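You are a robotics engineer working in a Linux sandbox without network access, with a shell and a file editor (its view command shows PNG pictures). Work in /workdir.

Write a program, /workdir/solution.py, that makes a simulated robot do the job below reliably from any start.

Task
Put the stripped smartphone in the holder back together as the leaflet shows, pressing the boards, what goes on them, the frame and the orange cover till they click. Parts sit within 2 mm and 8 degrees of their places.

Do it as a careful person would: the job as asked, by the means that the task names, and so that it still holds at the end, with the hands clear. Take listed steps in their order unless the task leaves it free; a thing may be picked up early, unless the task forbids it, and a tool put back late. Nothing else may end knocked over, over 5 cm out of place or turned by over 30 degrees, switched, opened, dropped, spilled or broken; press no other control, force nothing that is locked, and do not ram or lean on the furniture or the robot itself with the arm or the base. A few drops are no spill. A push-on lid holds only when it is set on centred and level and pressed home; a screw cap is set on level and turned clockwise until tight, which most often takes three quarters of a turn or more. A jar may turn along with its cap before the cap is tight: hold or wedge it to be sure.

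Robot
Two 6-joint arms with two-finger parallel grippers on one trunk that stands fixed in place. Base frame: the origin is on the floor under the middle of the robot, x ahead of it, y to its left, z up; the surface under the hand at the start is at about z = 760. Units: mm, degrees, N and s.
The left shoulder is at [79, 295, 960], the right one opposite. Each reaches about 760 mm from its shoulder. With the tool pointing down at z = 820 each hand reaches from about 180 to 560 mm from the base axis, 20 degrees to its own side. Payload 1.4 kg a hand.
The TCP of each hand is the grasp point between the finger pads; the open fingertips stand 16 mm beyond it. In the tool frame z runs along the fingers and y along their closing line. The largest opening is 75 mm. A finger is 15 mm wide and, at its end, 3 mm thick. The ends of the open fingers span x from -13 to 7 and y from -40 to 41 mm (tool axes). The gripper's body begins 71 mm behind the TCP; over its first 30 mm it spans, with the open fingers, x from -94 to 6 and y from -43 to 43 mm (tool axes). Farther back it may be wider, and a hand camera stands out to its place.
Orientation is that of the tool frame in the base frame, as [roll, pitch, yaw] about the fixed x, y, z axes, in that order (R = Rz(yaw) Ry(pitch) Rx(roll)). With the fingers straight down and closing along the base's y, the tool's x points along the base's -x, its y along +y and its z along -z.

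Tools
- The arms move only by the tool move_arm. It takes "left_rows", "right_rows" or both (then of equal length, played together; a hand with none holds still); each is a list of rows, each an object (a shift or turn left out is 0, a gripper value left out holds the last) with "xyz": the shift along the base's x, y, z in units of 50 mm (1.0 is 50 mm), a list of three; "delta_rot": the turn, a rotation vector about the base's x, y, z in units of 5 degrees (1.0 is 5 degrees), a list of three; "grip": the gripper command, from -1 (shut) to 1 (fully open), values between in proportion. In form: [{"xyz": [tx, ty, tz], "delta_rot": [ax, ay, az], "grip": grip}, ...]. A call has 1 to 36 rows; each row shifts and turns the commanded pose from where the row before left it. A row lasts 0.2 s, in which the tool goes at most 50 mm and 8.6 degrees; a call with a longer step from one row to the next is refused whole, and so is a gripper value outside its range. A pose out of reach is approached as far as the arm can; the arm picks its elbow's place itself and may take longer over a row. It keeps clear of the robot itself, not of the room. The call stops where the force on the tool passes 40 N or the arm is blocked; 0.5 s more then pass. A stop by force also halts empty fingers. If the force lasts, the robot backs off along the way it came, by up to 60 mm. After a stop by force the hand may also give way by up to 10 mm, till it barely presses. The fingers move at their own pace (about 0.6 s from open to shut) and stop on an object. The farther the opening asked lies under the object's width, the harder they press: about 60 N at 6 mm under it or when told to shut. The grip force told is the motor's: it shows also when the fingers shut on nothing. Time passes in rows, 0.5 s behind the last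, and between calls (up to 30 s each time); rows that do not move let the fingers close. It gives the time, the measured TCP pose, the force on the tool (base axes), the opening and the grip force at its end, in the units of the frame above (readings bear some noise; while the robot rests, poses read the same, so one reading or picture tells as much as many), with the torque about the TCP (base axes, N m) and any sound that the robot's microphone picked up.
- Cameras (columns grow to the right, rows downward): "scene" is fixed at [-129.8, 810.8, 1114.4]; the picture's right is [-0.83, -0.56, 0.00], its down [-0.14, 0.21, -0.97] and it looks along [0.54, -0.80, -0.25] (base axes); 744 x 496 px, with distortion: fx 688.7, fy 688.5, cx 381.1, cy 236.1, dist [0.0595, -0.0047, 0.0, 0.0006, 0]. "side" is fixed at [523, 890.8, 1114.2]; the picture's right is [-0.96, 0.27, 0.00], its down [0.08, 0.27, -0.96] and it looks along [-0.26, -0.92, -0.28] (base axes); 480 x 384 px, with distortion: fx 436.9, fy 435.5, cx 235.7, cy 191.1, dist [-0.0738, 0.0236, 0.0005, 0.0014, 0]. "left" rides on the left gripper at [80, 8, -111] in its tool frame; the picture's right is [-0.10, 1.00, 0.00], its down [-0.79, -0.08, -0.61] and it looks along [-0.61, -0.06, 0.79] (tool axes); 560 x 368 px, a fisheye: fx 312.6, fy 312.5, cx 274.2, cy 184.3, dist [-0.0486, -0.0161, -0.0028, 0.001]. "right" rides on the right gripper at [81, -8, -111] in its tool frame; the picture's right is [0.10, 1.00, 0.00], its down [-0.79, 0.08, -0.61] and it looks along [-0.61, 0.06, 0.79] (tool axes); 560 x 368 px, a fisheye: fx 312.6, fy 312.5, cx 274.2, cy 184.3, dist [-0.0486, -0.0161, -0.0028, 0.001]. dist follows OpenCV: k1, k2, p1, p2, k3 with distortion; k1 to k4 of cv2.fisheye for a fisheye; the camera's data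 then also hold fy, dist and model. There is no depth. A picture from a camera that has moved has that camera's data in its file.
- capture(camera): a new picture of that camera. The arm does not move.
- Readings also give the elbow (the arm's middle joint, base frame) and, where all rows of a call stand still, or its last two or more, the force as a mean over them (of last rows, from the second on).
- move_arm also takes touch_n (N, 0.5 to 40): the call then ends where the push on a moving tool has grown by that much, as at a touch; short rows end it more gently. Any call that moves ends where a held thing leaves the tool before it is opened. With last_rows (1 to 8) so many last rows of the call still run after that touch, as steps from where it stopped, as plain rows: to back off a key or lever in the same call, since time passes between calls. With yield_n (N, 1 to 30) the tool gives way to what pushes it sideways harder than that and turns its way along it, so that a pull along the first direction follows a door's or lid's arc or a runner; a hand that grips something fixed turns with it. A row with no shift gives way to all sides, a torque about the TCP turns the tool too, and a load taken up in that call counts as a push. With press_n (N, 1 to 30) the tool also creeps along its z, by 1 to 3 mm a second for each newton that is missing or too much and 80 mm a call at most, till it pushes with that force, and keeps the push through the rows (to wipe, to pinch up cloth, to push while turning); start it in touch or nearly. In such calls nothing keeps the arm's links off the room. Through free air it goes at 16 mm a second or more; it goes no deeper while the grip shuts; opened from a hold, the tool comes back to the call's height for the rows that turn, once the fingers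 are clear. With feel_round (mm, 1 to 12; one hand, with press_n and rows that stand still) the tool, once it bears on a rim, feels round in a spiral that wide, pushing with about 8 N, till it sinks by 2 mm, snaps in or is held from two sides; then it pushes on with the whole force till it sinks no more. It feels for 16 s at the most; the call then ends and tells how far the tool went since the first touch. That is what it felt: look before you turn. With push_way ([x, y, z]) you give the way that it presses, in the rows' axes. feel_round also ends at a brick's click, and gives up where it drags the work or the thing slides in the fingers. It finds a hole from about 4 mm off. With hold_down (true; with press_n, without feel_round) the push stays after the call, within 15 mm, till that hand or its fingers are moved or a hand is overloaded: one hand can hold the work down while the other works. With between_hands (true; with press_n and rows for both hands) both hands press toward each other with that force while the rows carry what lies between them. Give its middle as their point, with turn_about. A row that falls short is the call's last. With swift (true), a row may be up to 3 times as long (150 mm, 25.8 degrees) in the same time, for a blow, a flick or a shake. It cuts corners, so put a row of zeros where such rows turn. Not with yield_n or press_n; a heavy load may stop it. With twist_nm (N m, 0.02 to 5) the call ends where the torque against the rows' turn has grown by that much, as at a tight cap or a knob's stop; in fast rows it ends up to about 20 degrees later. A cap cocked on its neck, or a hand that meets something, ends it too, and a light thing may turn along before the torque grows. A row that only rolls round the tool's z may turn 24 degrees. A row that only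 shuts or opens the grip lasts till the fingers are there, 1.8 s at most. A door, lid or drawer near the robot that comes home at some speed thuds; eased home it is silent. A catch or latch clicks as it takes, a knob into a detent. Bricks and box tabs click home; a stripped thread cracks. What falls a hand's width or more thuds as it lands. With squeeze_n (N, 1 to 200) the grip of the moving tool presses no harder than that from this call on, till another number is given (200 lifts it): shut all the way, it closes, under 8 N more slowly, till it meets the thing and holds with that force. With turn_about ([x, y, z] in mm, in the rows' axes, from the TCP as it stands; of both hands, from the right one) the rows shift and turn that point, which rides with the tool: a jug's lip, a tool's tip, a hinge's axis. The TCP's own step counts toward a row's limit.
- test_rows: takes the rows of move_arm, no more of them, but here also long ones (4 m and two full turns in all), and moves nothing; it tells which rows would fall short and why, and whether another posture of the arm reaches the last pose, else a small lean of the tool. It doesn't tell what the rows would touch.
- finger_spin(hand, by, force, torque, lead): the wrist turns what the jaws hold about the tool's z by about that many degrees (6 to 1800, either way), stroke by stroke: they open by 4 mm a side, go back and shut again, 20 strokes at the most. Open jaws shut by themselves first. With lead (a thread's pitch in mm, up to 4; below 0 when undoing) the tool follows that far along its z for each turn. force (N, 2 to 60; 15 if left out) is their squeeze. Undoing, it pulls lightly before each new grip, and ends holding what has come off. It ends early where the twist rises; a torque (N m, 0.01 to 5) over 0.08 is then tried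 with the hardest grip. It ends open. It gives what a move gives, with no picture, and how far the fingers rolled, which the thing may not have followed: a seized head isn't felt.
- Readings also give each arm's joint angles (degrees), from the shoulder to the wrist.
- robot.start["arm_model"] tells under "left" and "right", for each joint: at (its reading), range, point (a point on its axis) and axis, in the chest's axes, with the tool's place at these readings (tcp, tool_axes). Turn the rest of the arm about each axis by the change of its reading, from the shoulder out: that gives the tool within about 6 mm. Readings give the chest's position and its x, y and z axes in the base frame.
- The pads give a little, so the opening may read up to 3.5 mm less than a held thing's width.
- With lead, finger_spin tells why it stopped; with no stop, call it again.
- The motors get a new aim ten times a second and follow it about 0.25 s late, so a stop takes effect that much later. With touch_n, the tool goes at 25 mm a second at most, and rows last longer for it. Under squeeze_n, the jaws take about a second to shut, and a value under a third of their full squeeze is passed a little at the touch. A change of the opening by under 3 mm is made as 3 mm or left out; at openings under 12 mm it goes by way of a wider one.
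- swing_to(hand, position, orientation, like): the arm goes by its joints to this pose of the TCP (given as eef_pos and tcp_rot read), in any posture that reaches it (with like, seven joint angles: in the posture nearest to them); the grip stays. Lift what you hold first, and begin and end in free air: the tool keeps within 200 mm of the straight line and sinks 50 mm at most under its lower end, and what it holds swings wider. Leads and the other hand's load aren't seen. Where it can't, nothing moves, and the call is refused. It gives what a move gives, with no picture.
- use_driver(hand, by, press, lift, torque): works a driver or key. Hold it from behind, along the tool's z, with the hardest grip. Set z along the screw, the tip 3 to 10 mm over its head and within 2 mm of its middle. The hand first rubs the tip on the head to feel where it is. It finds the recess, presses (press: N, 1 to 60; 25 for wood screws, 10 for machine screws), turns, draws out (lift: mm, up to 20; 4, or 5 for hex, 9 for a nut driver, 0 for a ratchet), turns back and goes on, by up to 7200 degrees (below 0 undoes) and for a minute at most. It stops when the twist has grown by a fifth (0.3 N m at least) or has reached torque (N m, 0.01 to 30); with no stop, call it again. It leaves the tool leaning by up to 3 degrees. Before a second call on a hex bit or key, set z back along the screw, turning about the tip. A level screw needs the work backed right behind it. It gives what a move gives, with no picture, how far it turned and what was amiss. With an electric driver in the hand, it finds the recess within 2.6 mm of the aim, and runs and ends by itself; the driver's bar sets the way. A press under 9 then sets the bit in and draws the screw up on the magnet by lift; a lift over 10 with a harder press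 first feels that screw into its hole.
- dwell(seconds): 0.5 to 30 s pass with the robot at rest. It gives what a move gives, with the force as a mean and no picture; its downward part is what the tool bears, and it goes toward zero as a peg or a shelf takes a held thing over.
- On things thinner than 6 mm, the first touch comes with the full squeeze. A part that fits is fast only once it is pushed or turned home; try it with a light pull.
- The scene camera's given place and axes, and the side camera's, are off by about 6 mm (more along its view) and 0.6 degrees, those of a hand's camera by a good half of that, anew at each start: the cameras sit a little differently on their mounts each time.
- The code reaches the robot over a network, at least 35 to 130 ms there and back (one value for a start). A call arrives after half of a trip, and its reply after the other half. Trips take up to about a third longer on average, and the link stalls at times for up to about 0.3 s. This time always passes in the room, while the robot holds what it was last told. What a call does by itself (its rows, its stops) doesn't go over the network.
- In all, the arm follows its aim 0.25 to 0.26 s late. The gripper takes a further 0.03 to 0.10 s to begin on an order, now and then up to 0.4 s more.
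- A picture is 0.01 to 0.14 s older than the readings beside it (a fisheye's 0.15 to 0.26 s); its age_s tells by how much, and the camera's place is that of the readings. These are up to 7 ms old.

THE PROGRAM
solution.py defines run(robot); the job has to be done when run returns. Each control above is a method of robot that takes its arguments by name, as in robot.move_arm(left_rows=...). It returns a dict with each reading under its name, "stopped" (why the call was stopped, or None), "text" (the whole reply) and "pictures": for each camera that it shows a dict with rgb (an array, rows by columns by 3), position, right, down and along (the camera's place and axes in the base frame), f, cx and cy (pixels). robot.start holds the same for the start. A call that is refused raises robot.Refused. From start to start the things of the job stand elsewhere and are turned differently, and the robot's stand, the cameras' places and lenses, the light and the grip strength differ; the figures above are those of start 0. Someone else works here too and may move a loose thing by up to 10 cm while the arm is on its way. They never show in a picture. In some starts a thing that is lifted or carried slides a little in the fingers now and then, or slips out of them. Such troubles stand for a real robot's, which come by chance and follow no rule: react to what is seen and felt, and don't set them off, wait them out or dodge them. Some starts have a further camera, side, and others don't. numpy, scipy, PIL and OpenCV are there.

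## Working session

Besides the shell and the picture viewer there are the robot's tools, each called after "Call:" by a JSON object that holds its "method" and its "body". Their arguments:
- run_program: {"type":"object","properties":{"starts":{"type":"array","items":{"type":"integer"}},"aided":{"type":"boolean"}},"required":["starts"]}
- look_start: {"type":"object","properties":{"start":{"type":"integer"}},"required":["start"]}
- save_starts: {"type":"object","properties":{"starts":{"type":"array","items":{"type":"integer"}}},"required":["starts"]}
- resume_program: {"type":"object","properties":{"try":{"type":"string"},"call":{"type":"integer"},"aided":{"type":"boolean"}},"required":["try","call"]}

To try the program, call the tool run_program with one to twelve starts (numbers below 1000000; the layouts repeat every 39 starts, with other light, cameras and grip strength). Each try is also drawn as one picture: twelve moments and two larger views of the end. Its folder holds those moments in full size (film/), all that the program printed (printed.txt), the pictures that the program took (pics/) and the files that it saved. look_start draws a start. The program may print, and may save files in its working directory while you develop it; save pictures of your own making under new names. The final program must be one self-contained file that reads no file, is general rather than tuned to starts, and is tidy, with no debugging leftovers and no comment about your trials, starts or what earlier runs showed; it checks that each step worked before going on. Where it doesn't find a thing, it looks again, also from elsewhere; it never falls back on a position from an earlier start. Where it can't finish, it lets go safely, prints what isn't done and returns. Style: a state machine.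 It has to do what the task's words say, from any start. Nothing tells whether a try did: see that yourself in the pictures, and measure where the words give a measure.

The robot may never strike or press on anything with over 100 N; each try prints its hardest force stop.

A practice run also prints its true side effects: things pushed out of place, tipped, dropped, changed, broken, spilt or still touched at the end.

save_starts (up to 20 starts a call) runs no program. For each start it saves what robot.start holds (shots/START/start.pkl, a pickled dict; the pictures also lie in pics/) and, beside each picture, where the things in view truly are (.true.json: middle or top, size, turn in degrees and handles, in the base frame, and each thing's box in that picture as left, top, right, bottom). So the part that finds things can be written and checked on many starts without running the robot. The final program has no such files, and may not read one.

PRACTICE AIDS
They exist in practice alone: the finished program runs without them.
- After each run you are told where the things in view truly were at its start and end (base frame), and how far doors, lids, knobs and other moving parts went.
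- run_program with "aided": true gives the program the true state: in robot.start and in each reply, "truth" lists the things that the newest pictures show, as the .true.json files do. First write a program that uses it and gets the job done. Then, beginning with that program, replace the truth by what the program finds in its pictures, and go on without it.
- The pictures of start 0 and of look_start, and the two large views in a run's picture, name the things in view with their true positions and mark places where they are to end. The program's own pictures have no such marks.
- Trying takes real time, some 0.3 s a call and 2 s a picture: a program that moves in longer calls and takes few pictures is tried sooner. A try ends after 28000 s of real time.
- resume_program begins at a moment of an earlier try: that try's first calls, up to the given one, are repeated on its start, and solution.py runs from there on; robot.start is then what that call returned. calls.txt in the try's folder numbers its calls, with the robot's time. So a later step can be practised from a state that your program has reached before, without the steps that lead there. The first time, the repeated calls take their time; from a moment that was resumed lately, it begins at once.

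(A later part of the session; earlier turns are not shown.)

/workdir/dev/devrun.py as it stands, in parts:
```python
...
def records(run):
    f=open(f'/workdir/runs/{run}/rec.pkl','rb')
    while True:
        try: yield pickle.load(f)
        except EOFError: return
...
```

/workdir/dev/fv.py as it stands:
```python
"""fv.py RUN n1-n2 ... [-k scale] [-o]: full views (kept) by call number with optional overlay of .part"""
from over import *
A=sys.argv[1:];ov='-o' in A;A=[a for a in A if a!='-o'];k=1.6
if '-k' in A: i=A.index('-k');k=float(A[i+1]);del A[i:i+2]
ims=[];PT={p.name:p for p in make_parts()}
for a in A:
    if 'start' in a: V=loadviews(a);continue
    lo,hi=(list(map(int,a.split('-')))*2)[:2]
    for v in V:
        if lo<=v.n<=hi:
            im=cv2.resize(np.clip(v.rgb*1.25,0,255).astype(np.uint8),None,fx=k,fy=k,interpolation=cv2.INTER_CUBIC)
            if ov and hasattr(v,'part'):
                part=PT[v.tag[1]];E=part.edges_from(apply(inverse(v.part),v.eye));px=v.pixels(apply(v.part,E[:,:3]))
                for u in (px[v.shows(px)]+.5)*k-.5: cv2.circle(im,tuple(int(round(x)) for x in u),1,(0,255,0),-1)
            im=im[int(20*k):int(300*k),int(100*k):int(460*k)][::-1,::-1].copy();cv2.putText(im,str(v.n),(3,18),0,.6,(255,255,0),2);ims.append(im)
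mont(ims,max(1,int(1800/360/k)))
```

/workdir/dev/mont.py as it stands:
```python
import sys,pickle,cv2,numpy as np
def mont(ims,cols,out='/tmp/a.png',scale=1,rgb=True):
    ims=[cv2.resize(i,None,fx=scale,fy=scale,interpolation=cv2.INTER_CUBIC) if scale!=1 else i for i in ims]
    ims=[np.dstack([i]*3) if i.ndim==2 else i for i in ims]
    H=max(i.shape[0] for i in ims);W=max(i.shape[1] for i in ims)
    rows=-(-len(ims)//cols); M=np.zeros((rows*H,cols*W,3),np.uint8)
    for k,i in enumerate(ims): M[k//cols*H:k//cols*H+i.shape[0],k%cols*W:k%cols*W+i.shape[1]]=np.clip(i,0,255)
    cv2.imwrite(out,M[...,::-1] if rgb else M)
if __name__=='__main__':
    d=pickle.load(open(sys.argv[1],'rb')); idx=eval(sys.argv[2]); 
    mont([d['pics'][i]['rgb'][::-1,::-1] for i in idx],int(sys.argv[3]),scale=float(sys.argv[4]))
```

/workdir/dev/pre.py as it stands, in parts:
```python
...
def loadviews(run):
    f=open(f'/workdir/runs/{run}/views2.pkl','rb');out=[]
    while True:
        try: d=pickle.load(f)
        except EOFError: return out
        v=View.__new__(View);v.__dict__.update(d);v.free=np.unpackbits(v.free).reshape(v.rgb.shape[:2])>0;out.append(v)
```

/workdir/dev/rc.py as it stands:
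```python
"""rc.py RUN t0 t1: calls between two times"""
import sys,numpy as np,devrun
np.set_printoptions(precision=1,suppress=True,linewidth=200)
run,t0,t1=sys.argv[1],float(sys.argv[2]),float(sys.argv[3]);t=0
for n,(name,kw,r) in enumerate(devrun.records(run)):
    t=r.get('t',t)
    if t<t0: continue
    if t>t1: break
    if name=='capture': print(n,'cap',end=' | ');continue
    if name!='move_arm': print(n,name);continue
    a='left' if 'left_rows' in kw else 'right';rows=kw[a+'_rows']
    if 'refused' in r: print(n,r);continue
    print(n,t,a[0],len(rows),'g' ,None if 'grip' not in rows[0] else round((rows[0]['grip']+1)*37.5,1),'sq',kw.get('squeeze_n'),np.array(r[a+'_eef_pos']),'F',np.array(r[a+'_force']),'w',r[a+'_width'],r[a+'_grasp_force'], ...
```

View /tmp/a.png

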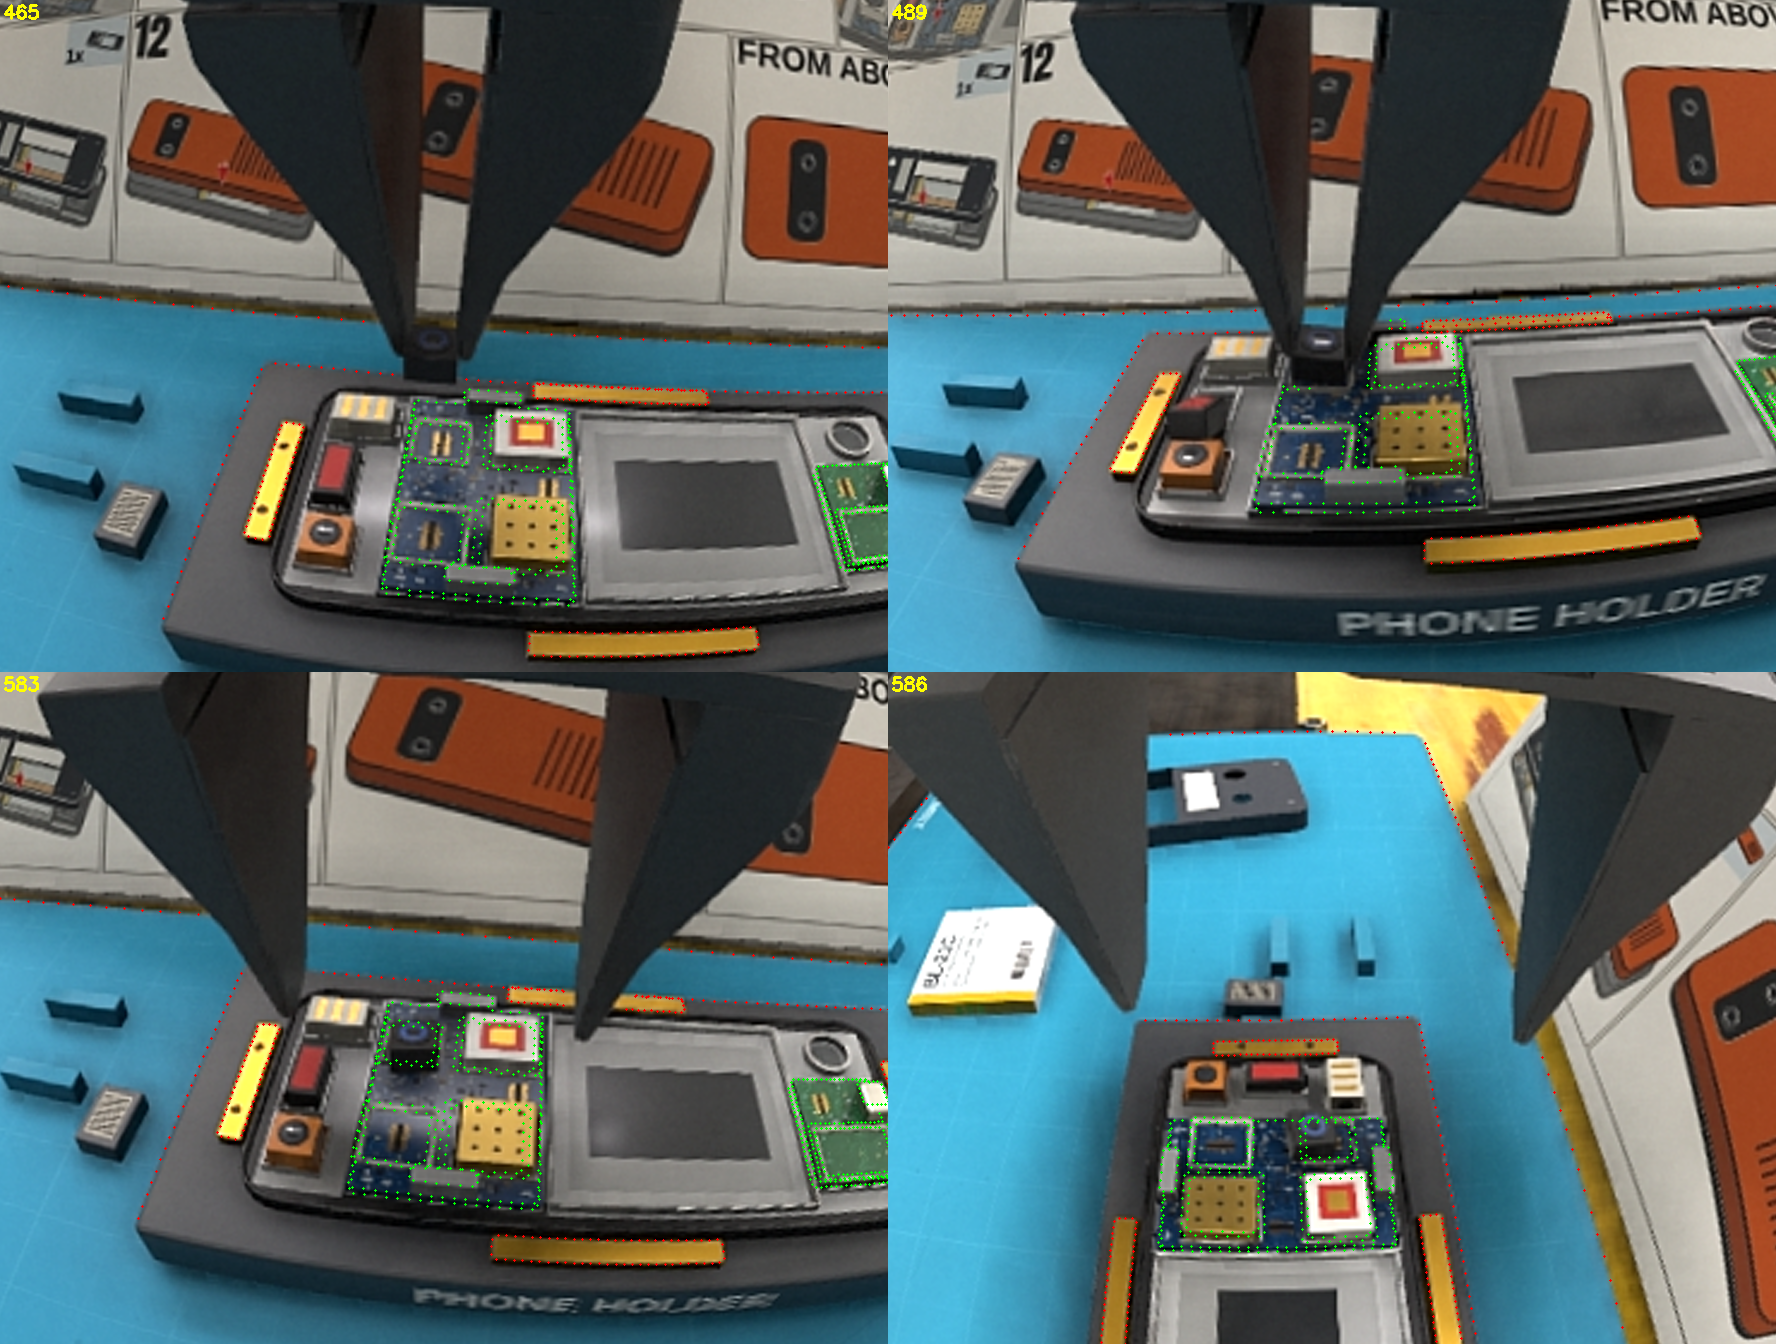

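```bash
cd /workdir/dev; cat > sm.py <<'E'
"""sm.py 'RUN*' [part]: one line a run: for each part the states it went through and its time"""
import sys,glob,re
ab=dict(PICK='p',INSERT='I',CHECK='c',PRESS='P',RUB='R',LAY_DOWN='L',EXAMINE='E',SURVEY='S',RECOVER='X',PLAN='',NEXT='',FINISH='F',CALIBRATE='')
for d in sorted(glob.glob('/workdir/runs/'+sys.argv[1])):
    out=[];cur=None
    for l in open(d+'/log.txt'):
        m=re.match(r'== (\w+) (.*) t ([\d.]+)',l)
        if m:
            st,p,t=m[1],m[2][:4],float(m[3])
            if st=='NEXT': continue
            if p!=cur: out.append([p,'',t]);cur=p
            out[-1][1]+=ab.get(st,st[0].lower())
        elif l.startswith('TROUBLE'): out[-1][1]+='!'
        elif l.startswith('SKIP'): out[-1][1]+='#'
        elif l.startswith('END'): out.append(['end','',float(l.split()[2])])
    print(d.split('start')[-1],' '.join(f'{a[0]}:{a[1]}({b[2]-a[2]:.0f})' if a[1] not in('pIc','pIcPc') or b[2]-a[2]>110 else a[0][:2] for a,b in zip(out,out[1:]) if a[0]!='None'))
E
python sm.py '027*'; grep -h TROUBLE ../runs/027*/log.txt | cut -c1-110 | sort | uniq -c
```

```text
117 he se ea vi ch lo si sh wi main:EpLpIc(107) loud:ppIc(49) batt:pILpILpILpILpILpIcRcRc(888) link:pIcPcESE(186)
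121 he se ea vi ch lo si sh wide:pIcPcRcPcRcpIcPcRcPcRcpIcPcRcPcRcpIcPcRcPcRcpILpE#(952) main:pILpEESE#(288) loud:pIcPcRcPcRcpXE(216)
129 he se ea vibr:pEpEpEpEpEpEp#(109) ch lo sim :pEEpILpIcESEp#(399) shie:pILpILpILpEEpILp#(765) wide:EpIcES(256)
130 head:pIc(120) se ea vi ch lo sim :pXES!XESEpLEpLEpLEpLEpLEpLEpLEpLEpLEpLEpLEpLEpLEpLEpLEpIcPc(1026) shie:ESESESE#(248) wide:EpIL(202)
131 he self:ESESESE#(237) ea vi ch lo si sh wide:EpIc(74) ma loud:ppLpIc(129) ba li co mid :pILpILpILpXEEpIcpIL(842)
132 he se ea vibr:ESESESE#(254) ch lo si sh wide:pIcpLpIcPcRcPcRcpIcPcRcPcRcpIcPcRcPcRcpILpE#(893) main:pILpESES(272)
135 he self:pILpIc(218) earp:pXESESE#(206) vibr:ESESESE#(244) ch logi:pIcPc(137) sim :pXEpLEpLEp!XEpXEpXEp!XEpXEp#(391) sh wide:ESEpILpIc(366) ma
137 he se ea vibr:pIc(126) ch lo si sh wi ma lo ba link:pXEpXEpIc(116) co mid :pIcpI!XESESE#(506) re
141 head:pIcRcRcRcRcpIcRcRcRcRcpIcRcRcRc(403) se earp:pIcRc(100) vibr:ESEpEpEpEpEp#(169) ch lo si shie:pIcPc(121) wide:pIcPcRcPcRcpIc(199) ma lo batt:pLpIc(102) link:pXEpXEpIcPc(169) conn:pIcpIc(83) mi re
143 he se earp:pLpIc(91) vi ch lo sim :pIcPc(112) sh wi main:EpLESESEpLEpIc(319) lo ba li co mid :pIcPcpXESESE#(368) rear:pIcEESEE#(191)
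146 head:pILpIcRc(278) se earp:ppLpIc(107) vi char:pIcRcPc(151) lo si sh wide:ESEpLEpLEpIcPcRcPcRcpIcPcRcPcRcpIcPcRcPcRcpIcPcRcPcRcpIcPcRcPcRc#(1093)
155 he se earp:ESEpLEpLEpLEpLEpLEpLEpLEpLEpLEpLEpLEpLEpLEpLEpLEpLEpLEpLEpLEpLEpLEpLEpLEpLEpLEpLEpLEpLEpLEpLEpLEpLEpLEpLEpLEpL(1750)
      1 TROUBLE the left hand met something stopped in row 2 (left hand): the force on the tool passed its limit at 40
      1 TROUBLE the left hand met something stopped in row 5 (left hand): the held thing left the tool; the commanded 
      1 TROUBLE the right arm can't get to its goal None
      1 TROUBLE the right hand met something stopped in row 3 (right hand): the force on the tool passed its limit at 
```

```bash
cd /workdir/dev; ./lg 027_start146 "== INSERT wide" 44 | cut -c1-120; echo; ./lg 027_start121 "== INSERT wide" 26 | cut -c1-120;  python - <<E
import devrun
for s in (146,141,137,143): print(s,[(round(r['t']),r['heard']) for name,kw,r in devrun.records(f'027_start{s}') if r.get('heard')])
E
```

```text
== INSERT wide camera t 1114.8
 q [20.63 56.32 57.17 64.99 88.86 110.26]
 held share 0.27 like 0.45 [0.06 0.09 0.05 -0.94 0.07 -0.12]
 settled 0.76
 landed 8 [-0.2 0.28 2.85] -> [1.71 1.64 -0.3 ] yaw 0.9
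 dragged 0 [-2.81 -0.32 2.6 ]
 dragged 1 [1.31]
 cornered [-1. 1.] [-0.02 -0.23 -0.59] yaw 0.6
 level [-0.39 0.25 -0.32 -0.5 -0.46 0.05]
 pressed [-2.6 1.8 22.2] False [-3.85 0.4 -7.2 ]
 pressed [-1. 1.4 27.2] False [-7.22 1.67 -14.51]
 held share 0.24 like 0.49 [0.04 -0.03 -0.05 -0.83 0.04 -0.09]
 landed 7 [-0.57 0.02 3.52] -> [-0.05 0.36 -0.23] yaw -0.7
 dragged 1 [-1.48 -0.91 1.97 2.26 2.98]
 dragged 0 [0.09 0.94 2.87]
 cornered [-1. -1.] [-0.76 -0.12 -0.28] yaw -0.5
 level [0.19 -0.02 0.43 1.09 -0.67 0.25]
 pressed [-1.7 -0.6 21.9] False [-2.05 4.07 -7.16]
 pressed [1.5 -1.8 28.7] False [-4.94 4.99 -14.78]
 opened 2.7
== CHECK wide camera t 1186.7
 check share 0.40 like 0.38 [-0.77 -0.73 1.83 0.5 2.46 1.09]
== PRESS wide camera t 1192.7
 pressed [-2.9 -0.5 21.5] False [-1.72 0.86 0.55]
 pressed [-1.2 0.2 28.2] False [-5.01 2.41 -7.36]
== CHECK wide camera t 1206.1
 check share 0.41 like 0.35 [-0.77 -0.69 1.38 -1.18 1.6 -0.33]
== RUB wide camera t 1212.3
 rubbed [1. 0.89] [1.35 2.57 -0.77]
 rubbed [1. 0.89] [1.67 3.07 -0.87]
 rubbed [1. 0.89] [7.06 7.46 -0.36]
== CHECK wide camera t 1229.2
 check share 0.51 like 0.39 [0.06 -0.39 1.71 -3.18 -0.19 -1.95]
== PRESS wide camera t 1235.4
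 pressed [-2.2 1.3 23. ] False [-1.85 2.15 0.22]
 pressed [0.2 0.2 28.3] False [-4.84 3.56 -7.38]
== CHECK wide camera t 1248.8
 check share 0.40 like 0.34 [-0.1 -0.78 1.55 -2.66 1.78 -2.07]
== RUB wide camera t 1255.0
 rubbed [0.2 1. ] [0.26 2.76 -1.14]
 rubbed [0.2 1. ] [0.69 3.28 -1.24]
 rubbed [0.2 1. ] [0.5 3.58 -1.42]
== CHECK wide camera t 1272.8
 check share 0.43 like 0.39 [-0.24 -0.51 1.95 -2.3 1.91 0.32]

== INSERT wide camera t 601.9
 q [23.04 43.12 81.31 54.32 90.41 23.62]
 held share 0.58 like 0.52 [-0.01 -0.01 -0.01 -0.09 0.56 0.14]
 settled 0.48
 landed 4 [0.43 -0.31 4.15] -> [1. -0.76 -0.3 ] yaw -0.7
 dragged 0 [-0. 0.42 3.54]
 dragged 1 [-2.47 -2.13 -1.93 1.25 1.57 1.98]
 cornered [1. 1.] [0.79 -0.93 -0.11] yaw -0.4
 level [1.55 -0.26 0.85 -0.84 0.58 0.03]
 pressed [2. -1.7 23. ] True [1.44 -0.41 -4.46]
 opened 2.8
== CHECK wide camera t 643.2
 check share 0.72 like 0.49 [0.02 -0.8 1.38 -1.63 1.04 1.57]
== PRESS wide camera t 649.6
 pressed [-0.2 0.2 23.6] False [-0.73 1.03 2.53]
 pressed [-0.5 0.2 28.7] False [-4.28 2.04 -2.33]
== CHECK wide camera t 662.4
 check share 0.64 like 0.61 [-0.27 -0.41 1.39 1.72 4. -1.7 ]
== RUB wide camera t 669.0
 rubbed [1. 0.75] [1.33 1.87 -0.6 ]
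 rubbed [1. 0.75] [3.49 3.11 -0.42]
== CHECK wide camera t 683.6
 check share 0.76 like 0.63 [-0.09 -0.57 1.31 -0.8 4.16 -0.48]
== PRESS wide camera t 689.9
 pressed [0.3 -0.5 21.9] False [0.65 0.81 2.21]
 pressed [0.6 1.4 28.5] False [-2.61 1.22 -1.65]
146 [(671, 'snap'), (719, 'snap'), (815, 'snap'), (902, 'snap')]
141 [(824, 'snap'), (907, 'snap'), (975, 'snap'), (1096, 'snap'), (1142, 'snap'), (1146, 'pop'), (1253, 'pop, pop'), (1292, 'snap, snap'), (1356, 'snap'), (1410, 'snap'), (1684, 'snap'), (1724, 'snap'), (1727, 'pop'), (1764, 'snap, snap'), (1850, 'snap'), (1910, 'snap')]
137 [(437, 'snap'), (500, 'snap'), (575, 'snap'), (656, 'snap'), (708, 'snap'), (764, 'snap'), (860, 'snap'), (1026, 'snap'), (1071, 'snap'), (1412, 'snap'), (1655, 'snap')]
143 [(376, 'snap'), (430, 'snap'), (545, 'snap'), (617, 'snap'), (662, 'snap'), (981, 'snap'), (1029, 'snap'), (1160, 'snap'), (1196, 'snap'), (1653, 'pop')]
```

```bash
cd /workdir/dev; python rc.py 027_start121 634 644; python rc.py 027_start132 989 999;  python rc.py 027_start141 1139 1148; python rc.py 027_start141 1721 1729; for s in 117 121 131 132 137 141 143; do ./lg 027_start$s "== PLAN wide" 2 | tail -1; done; python over.py 027_start146,027_start121 wide '[8,9,10,11,12,13,14,15,16,17,18,19]' -p
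```

```text
430 634.3 l 5 g None sq None [423.7 130.5 805.4] F [ 1.6 -2.3  7.2] w 9.0 45.7  
431 635.5 l 3 g None sq None [422.2 127.5 805.4] F [1.7 0.5 7.3] w 9.0 46.0  
432 cap | 433 637.7 l 6 g None sq None [421.4 128.  801.5] F [ 2.  -1.7 23. ] w 9.0 45.8  snap
434 638.6 l 1 g None sq 2 [421.3 127.7 800.9] F [-0.9  0.9 20.8] w 9.6 5.2  
435 639.9 l 3 g None sq None [421.3 127.3 804.2] F [-1.2  0.8  2.8] w 9.6 5.5  
436 641.0 l 2 g 12.5 sq 10 [421.4 127.2 806.3] F [0.6 0.8 1.6] w 12.8 0.0  pop
437 643.2 l 8 g None sq None [419.7 128.7 821.9] F [-1.3  0.8 -0.9] w 12.8 0.0  
642 989.2 l 5 g None sq None [424.   83.5 806.1] F [ 2.5 -2.7  7.3] w 8.7 39.2  
643 990.4 l 3 g None sq None [422.1  81.3 806.3] F [ 3.  -1.5  7.2] w 8.7 39.1  
644 cap | 645 992.3 l 6 g None sq None [421.7  81.2 802.4] F [-0.3  0.2 21.4] w 8.7 39.0  snap
646 993.6 l 1 g None sq 2 [421.6  81.2 801.7] F [ 0.2  0.5 20.7] w 9.5 6.7  
647 994.9 l 3 g None sq None [421.3  80.4 805.2] F [0.6 0.1 3.7] w 9.5 6.3  
648 996.1 l 3 g 12.5 sq 10 [419.9  81.6 808.3] F [-1.1  0.6  1. ] w 12.5 0.1  pop
649 998.3 l 8 g None sq None [421.7  82.8 827.7] F [-3.2  0.9 -0.7] w 12.5 0.0  
799 1140.1 l 3 g None sq None [471.  128.5 805.3] F [-5.9  1.7  5.2] w 8.8 39.4  
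800 cap | 801 1142.0 l 6 g None sq None [470.5 128.6 801.4] F [ 1.7  1.  21.7] w 8.8 39.5  snap
802 1143.3 l 1 g None sq 2 [470.6 128.6 800.9] F [-0.5  1.1 19.8] w 9.5 6.6  
803 1144.7 l 4 g None sq None [471.5 129.3 804.9] F [ 2.1 -2.1  1.7] w 9.5 6.6  
804 1145.9 l 3 g 12.5 sq 10 [472.8 128.1 805.2] F [ 2.3 -0.2  0.1] w 12.4 0.0  pop
1221 1721.9 l 6 g None sq None [462.  101.2 805.3] F [-3.1  1.9 21.1] w 29.0 43.3  
1222 1723.5 l 5 g None sq None [459.4 101.8 801.5] F [-2.   1.7 28.4] w 29.0 43.6  snap
1223 1724.8 l 1 g None sq 2 [459.4 102.1 801.2] F [-2.   1.1 27.3] w 29.5 6.4  
1224 1726.8 l 4 g None sq None [463.  102.2 809.4] F [-0.8  0.2  1.4] w 29.9 5.0  pop
1225 1728.2 l 2 g 32.3 sq 10 [463.1 101.6 809.4] F [ 0.4 -0.3 -0.3] w 33.8 0.4  
 hold ('left', 1, 0, 0) -4.6 (0, 0) False
 hold ('left', 1, 0, 0) -4.7 (0, 0) False
== EXAMINE wide camera t 743.4
 hold ('right', 1, 0, 2) -1.8 (0, 0) False
 hold ('left', 0, 90, 0) -3.1 (0, 0) False
 hold ('left', 1, 0, 0) -4.7 (0, 0) False
 hold ('left', 1, 0, 0) -4.7 (0, 0) False
```

View /tmp/a.png

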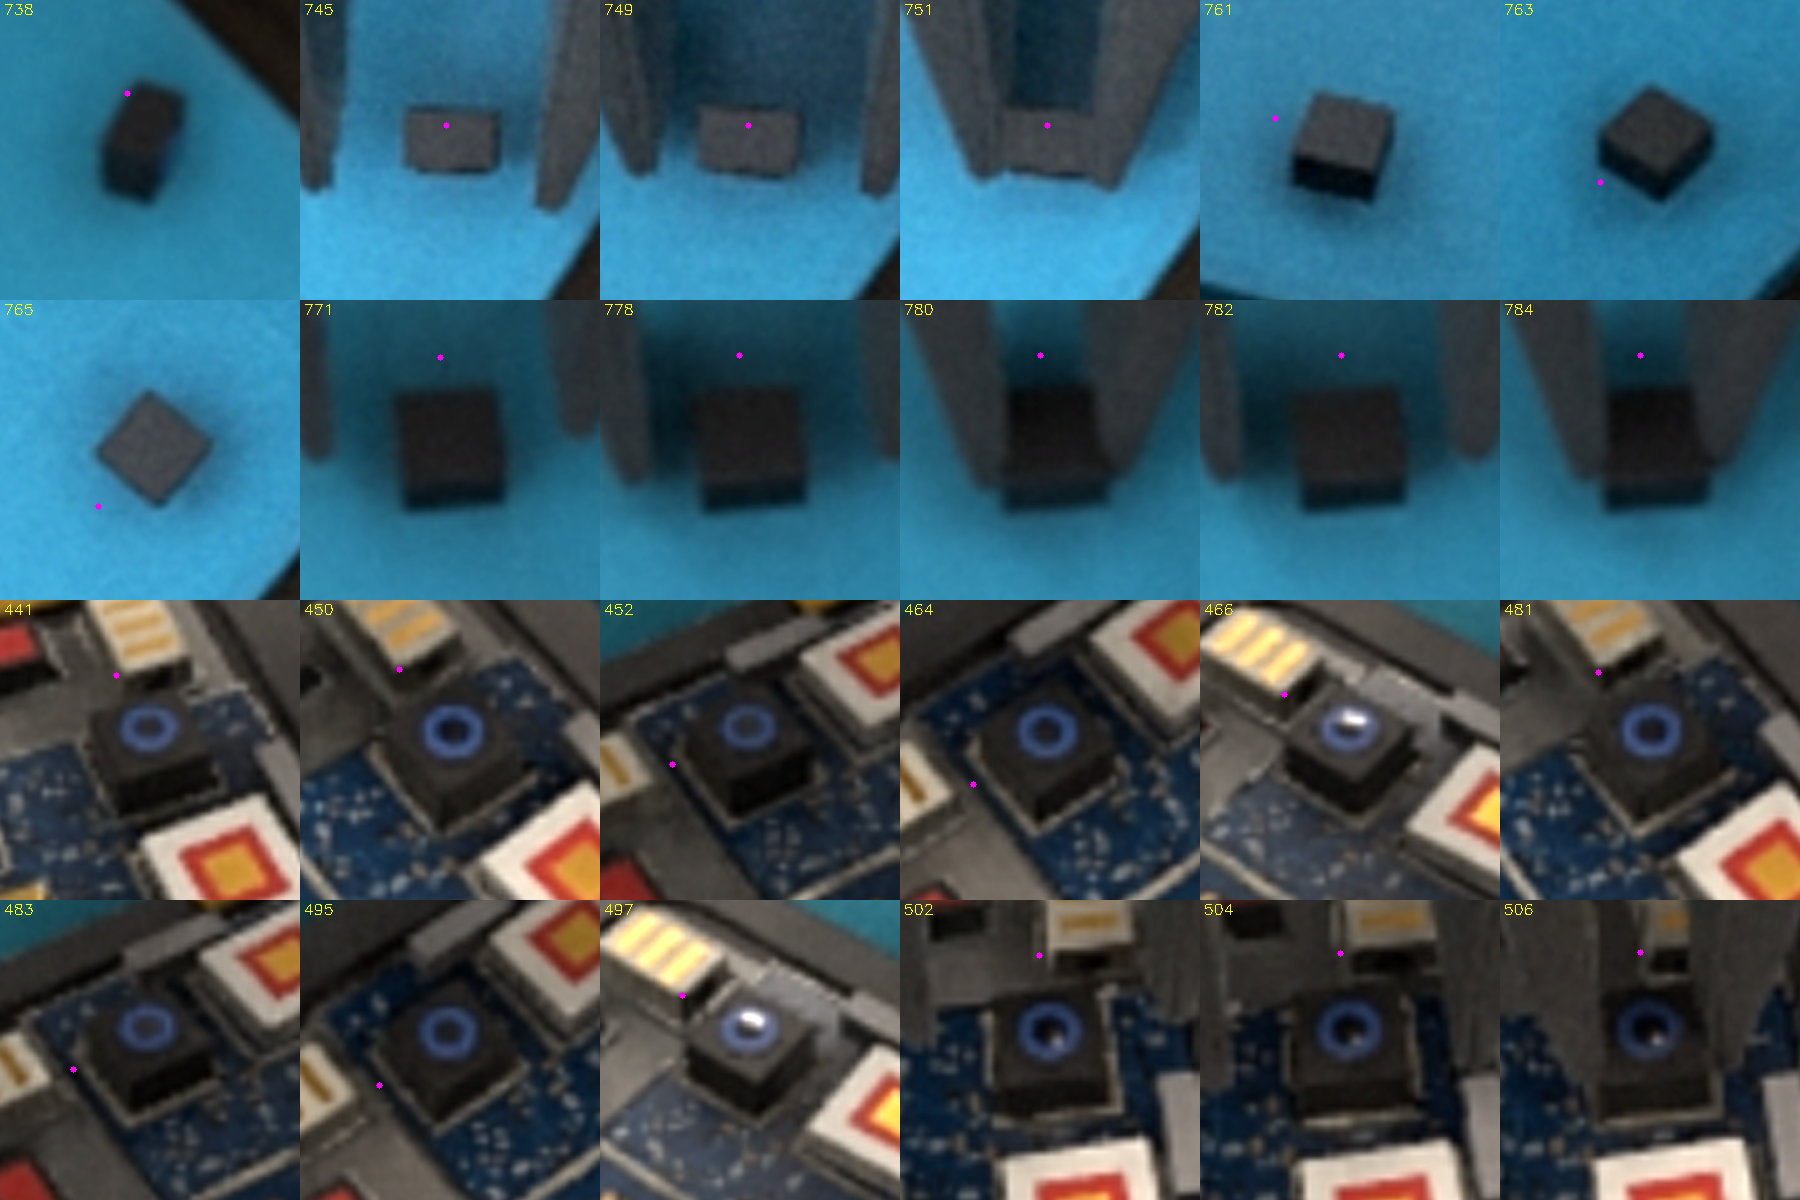

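```bash
cd /workdir/dev; ./lg 027_start137 "== PLAN mid" 42 | cut -c1-120 | grep -v "near\|at grasp"; echo; ./lg 027_start131 "== INSERT mid" 24 | cut -c1-120; echo;  ./lg 027_start143 "== INSERT mid" 30 | cut -c1-120| grep -v "near\|at grasp"
```

```text
== PLAN mid frame t 1078.9
 hold ('left', 0, 90, -2) -6.6 (0, 0) False
== PICK mid frame t 1078.9
 spot 1.53 [0.7 1.26 0. 0. 0. 0.97]
 held share 0.85 like 0.33 [0.09 0.02 -0.07 -0.38 -0.37 0.1 ]
 shut -0.9 out 6.38 4.0
== INSERT mid frame t 1099.0
 q [20.52 57.48 58.62 61.45 76.82 112.39]
 held share 0.68 like 0.48 [0.05 -0.06 -0.13 0.05 0.52 0.27]
 landed 4 [-0.31 -0.45 5.5 ] -> [0.55 -1.16 1.6 ] yaw 0.1
 dragged 0 [1.88]
 dragged 1 [1.62]
 cornered [-1. 1.] [1.71 0.75 0.05] yaw -0.5
 level [7.08 -1.14 2.98 0.23 -1.55 -0.5 ]
 held share 0.66 like 0.49 [-0.02 0.07 -0.13 0.07 0.22 0.08]
 landed 4 [-0.01 -0.21 5.52] -> [1.03 -1.16 3.35] yaw -0.3
 dragged 0 [1.68]
 dragged 1 [1.16 2.2 ]
 cornered [-1. -1.] [2.41 -1.78 1.28] yaw -0.4
 held share 0.67 like 0.50 [0. 0.02 -0.04 -0.16 -0.21 -0.03]
 landed 10 [0.99 -1.14 7.1 ] -> [3.12 -1.69 6.33] yaw -0.1
 landed 2 [-0.46 0.9 6.11] -> [1.23 0.34 6.27] yaw 0.0
 dragged 0 [0.59 4.24]
 slid 1 [-0.61 0.22 1.02 1.77 2.38 6.06] [3.68 6.06]
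 held share 0.59 like 0.52 [0.09 0.22 0.2 1.71 -0.36 0.05]
 landed 8 [0.9 -0.79 6.48] -> [2.08 -1.75 8.07] yaw -0.1
 dragged 0 [-0.48 2.15]
 dragged 1 [1.12 2.82]
 cornered [1. -1.] [0.83 -1.09 6.24] yaw -1.0
 level [0.99 -1.03 7.26 -0.53 -0.82 -0.08]
 pressed [-5.8 2.3 25.4] False [-5.1 3.77 -5.47]
 pressed [0. 1. 3.4] False [0.61 -2.95 4.79]
 opened 2.4
== CHECK mid frame t 1229.0
 (bench share 0.34 121.57 call 884 )
 check share 0.39 like 0.46 [-2.32 1.63 0.7 0.73 -1.28 -0.19]
== PLAN mid frame t 1236.1
 hold ('left', 0, 90, -3) -6.0 (0, 0) False
== PICK mid frame t 1236.1

== INSERT mid frame t 1183.7
 q [46.26 60.81 46.19 66.3 81.89 -42.8 ]
 held share 0.70 like 0.25 [-0.04 -0.43 -0.56 -0.37 -0.05 -0.04]
 landed 2 [-0.26 -0.12 6.7 ] -> [0.4 -0.18 0.39] yaw 0.1
 dragged 0 [1.41]
 dragged 1 [2.77]
 cornered [-1. 1.] [3.48 1.84 -1.11] yaw -0.3
 held share 0.72 like 0.24 [0.04 0.04 0.05 0.04 0.15 -0. ]
 landed 7 [-0.83 -0.22 4.35] -> [-0.6 -0.01 3.21] yaw 0.0
 dragged 0 [4.86]
 slid 1 [6.25] [7.6 6.25]
 held share 0.73 like 0.25 [0.03 0.04 0.06 0.13 0.01 -0. ]
 landed 2 [-0.48 0.23 4.88] -> [0.82 0.57 3.44] yaw 0.1
 slid 0 [9.13] [9.13 3.77]
 held share 0.68 like 0.25 [-0.01 0.13 0.21 0.24 -0.04 -0.04]
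 landed 3 [-0.34 -0.67 5.75] -> [-1.14 -1.9 4.04] yaw -0.3
 dragged 0 [2.4]
 slid 1 [3.14] [6.55 3.14]
 held share 0.70 like 0.24 [-0.04 0.73 0.76 0.85 0.04 -0.19]
 landed 2 [-0.57 0.39 4.75] -> [-0.18 -0.31 4.5 ] yaw -0.0
 slid 0 [7.53] [7.53 2.12]
== LAY_DOWN mid frame t 1253.9
 opened 10.0
== PLAN mid frame t 1266.6

== INSERT mid frame t 1231.9
 q [23.31 44.37 78.59 58.42 91.92 109.96]
 held share 0.73 like 0.36 [0.06 -0.04 -0.11 0.07 -0.04 0.03]
 landed 7 [0.7 -0.39 4.99] -> [-0.44 0.27 1.74] yaw 0.3
 dragged 0 [1.74]
 dragged 1 [1.52]
 cornered [1. 1.] [2.85 0.89 -0.23] yaw 0.4
 held share 0.68 like 0.37 [0.01 0.08 -0.09 0.44 -0.1 -0.01]
 landed 4 [0.32 -0.54 4.51] -> [-0.99 -0.18 3.04] yaw -0.1
 slid 0 [7.86] [7.86 -0.12]
 held share 0.71 like 0.35 [-0.08 -0.18 0.36 0.07 -0. 0.06]
 landed 10 [1.81 -1.39 6.51] -> [2.77 -2.34 4.95] yaw 0.2
 landed 9 [-1.1 1. 5.86] -> [0.6 -0.7 5.25] yaw -0.1
 slid 0 [0.29 0.91 1.7 6.56] [6.56 -2.15]
 held share 0.64 like 0.34 [-0.2 0.09 0.21 -0.08 0.54 0.05]
 landed 9 [0.72 -0.55 6.47] -> [2.53 -5.01 6.72] yaw 0.0
 landed 3 [-0.38 0.61 5.85] -> [0.13 -0.62 6.23] yaw -0.2
 dragged 0 [0.83 2.36]
 dragged 1 [1.62]
 cornered [-1. -1.] [0.86 -0.38 4.63] yaw 0.3
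 level [0.31 0.33 7.02 0.16 0.02 -0.61]
 pressed [1.5 -0.8 26.4] False [-4.95 4.65 -2.83]
 pressed [1.3 -0.6 1.9] False [-1.02 -0.93 3.4 ]
 opened 2.5
== CHECK mid frame t 1352.0
 (bench share 0.38 149.6 call 971 )
 check share 0.39 like 0.37 [-1.32 -0.32 0.15 0.65 -1.58 -0.29]
== PRESS mid frame t 1358.0
 (bench share 0.39 151.13 call 973 )
 pressed [-1.9 3.9 25.6] False [-2.84 -10.14 10.83]
```

```bash
cd /workdir/dev; python - <<'E'
from over import *
for r in ('143','137'):
  V=loadviews('027_start'+r)
  print([v.n for v in V if v.tag[1]=='mid frame'][:16])
E

```

```text
[839, 844, 855, 857, 860, 863, 872, 877, 881, 887, 893, 905, 920, 930, 944, 953]
[762, 766, 770, 772, 776, 779, 785, 790, 793, 797, 803, 809, 812, 827, 835, 852]
```

```bash
cd /workdir/dev; python fv.py 027_start143 860-887 027_start137 776-797 -k 1.25
```

```text
(no output)
```

View /tmp/a.png

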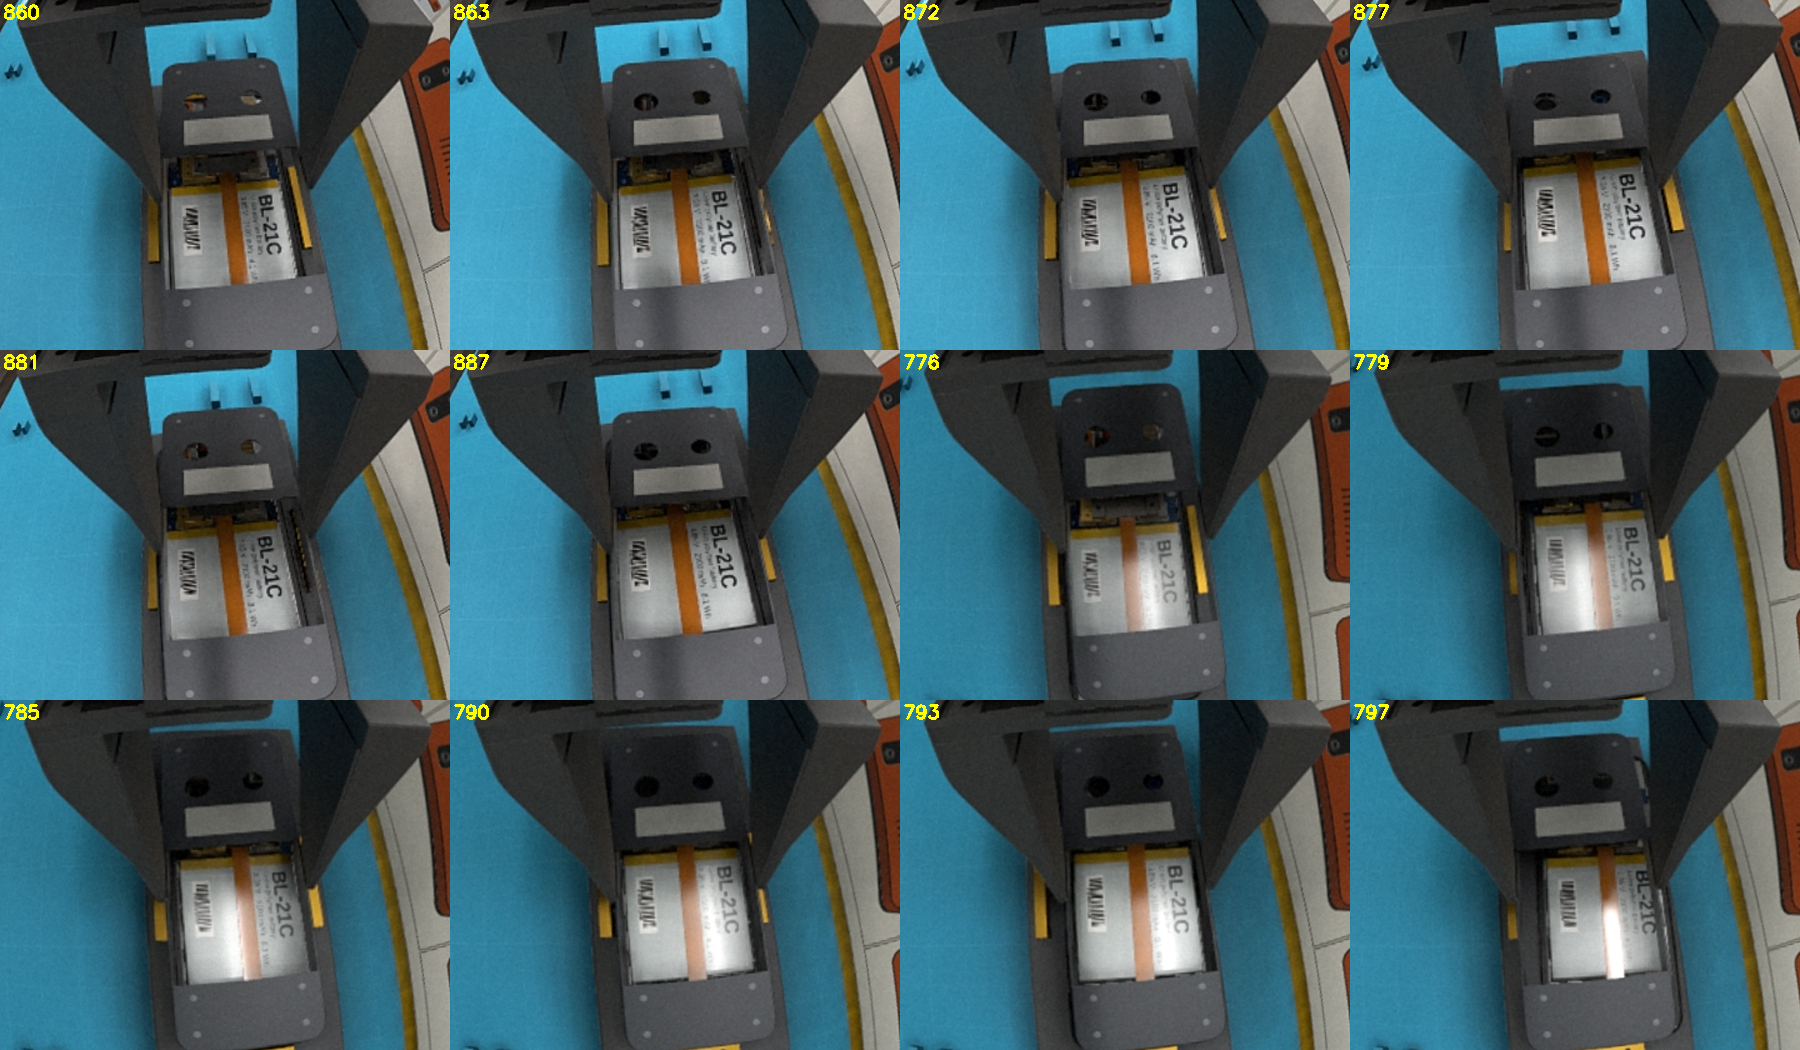

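```bash
cd /workdir; for r in runs/02[0-7]*; do grep -A14 "== INSERT \(mid\|rear\)" $r/log.txt 2>/dev/null| grep "INSERT\|landed\|cornered\|level\|pressed" | sed 's/  */ /g; s/\[ /[/g; s/landed [0-9]* .*->/L/; s/cornered/C/; s/yaw.*//; s/pressed.*True.*/CLICK/; s/pressed.*/no/; s/== INSERT \(...\).*/\n\1/' | tr '\n' ' ' | sed "s/ \(mid\|rea\) /\n$(basename $r) \1 /g" | cut -c1-170; done | grep . | tail -32
```

```text
023_start48 mid  L [-1.4 0.03 1.65]   L [-0.09 -0.23 1.3 ]   L [-0.45 0.72 2.2 ]   C [-1. 1.] [2.04 0.26 1.74]   level [0.88 0.29 1.11 0.27 0.29 0.05]  no  CLICK 
023_start48 rea  L [1.82 0.29 5.47]   L [0.03 -0.44 6.1 ]   C [-1. 1.] [0.82 0.49 1.81]   level [0.04 0.57 1.32 0.79 -0.05 -0.18]  no  CLICK 
023_start62 mid  L [1.54 -1.92 1.55]   L [-1.3 1.09 1.71]   C [-1. 1.] [2.1 1.05 0.67]   level [0.57 -0.85 0.97 0.16 0.19 0.08]  CLICK 
023_start62 rea  L [-0.12 0.19 6.22]   C [-1. 1.] [1.1 0.32 1.3 ]   level [0.13 0.02 1.59 0.41 0.06 -0.01]  no  CLICK 
027_start131 mid  L [0.4 -0.18 0.39]   C [-1. 1.] [3.48 1.84 -1.11]   L [-0.6 -0.01 3.21]   L [0.82 0.57 3.44]  
027_start131 mid  L [1.6 0.85 8.12]   C [1. 1.] [-0.26 -0.71 3.7 ]   level [2.72 -0.27 8.41 -0.83 -1.34 0.3 ]  L [2.09 -0.92 6.93]   L [2.23 -0.85 2.54]  
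027_start131 mid  L [2.71 1.8 9.46]   L [2.92 1.13 9.6 ]   L [1.81 -0.05 9.4 ]   C [1. 1.] [-2.51 2.16 8.12]   L [1.3 0.51 8.92]   C [1. -1.] [-1.57 -0.6 8.01]  
027_start131 mid  L [-1.86 1.32 -0.3 ]   L [0.09 2.08 -0.76]   L [0.71 1.88 -0.43]   L [0.8 -2.16 -0.3 ]  
027_start131 mid  L [-1.55 -5.32 -1.79]   L [1.7 -0.77 0.56]   L [1.15 0.63 2.72]   L [-1.26 -1.03 0.09]  
027_start137 mid  L [0.55 -1.16 1.6 ]   C [-1. 1.] [1.71 0.75 0.05]   level [7.08 -1.14 2.98 0.23 -1.55 -0.5 ]  L [1.03 -1.16 3.35]   C [-1. -1.] [2.41 -1.78 1.28]   L [3
027_start137 mid  L [3.55 -2.38 5.6 ]   L [2.26 0.92 5.82]   L [2.18 -1.48 2.43]   L [2.02 -2.08 0.74]   L [-1.08 -0.31 0.73]   C [-1. 1.] [-1.72 -1.61 0.03]  
027_start137 rea  L [0.7 1.3 5.68]   C [-1. -1.] [1.87 0.03 1.04]   level [-0.14 -0.33 2.14 -0.56 0.08 -0.13]  CLICK 
027_start141 mid  L [0.82 1.78 1.59]   C [1. 1.] [2.28 0.75 0.69]   L [-1.4 -0.48 1.9 ]   L [-0.34 -0.76 1.66]   C [1. -1.] [1.82 0.69 -0.49]   level [-0.61 0.33 1.13 0.0
027_start141 rea  L [0.63 1.59 5.46]   L [0.63 1.22 5.67]   C [-1. -1.] [0.92 0.11 1.23]   level [0.2 0.25 1.8 -0.33 -0.12 -0. ]  CLICK 
027_start143 mid  L [-0.44 0.27 1.74]   C [1. 1.] [2.85 0.89 -0.23]   L [-0.99 -0.18 3.04]   L [2.77 -2.34 4.95]   L [0.6 -0.7 5.25]  
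027_start143 rea  L [0.34 -0.23 6.63]   L [0.55 1.28 9.65]   C [-1. 1.] [1.23 1. 7.96]   level [0.76 1.25 12.76 0.51 0.06 0.36]  no  no 
```

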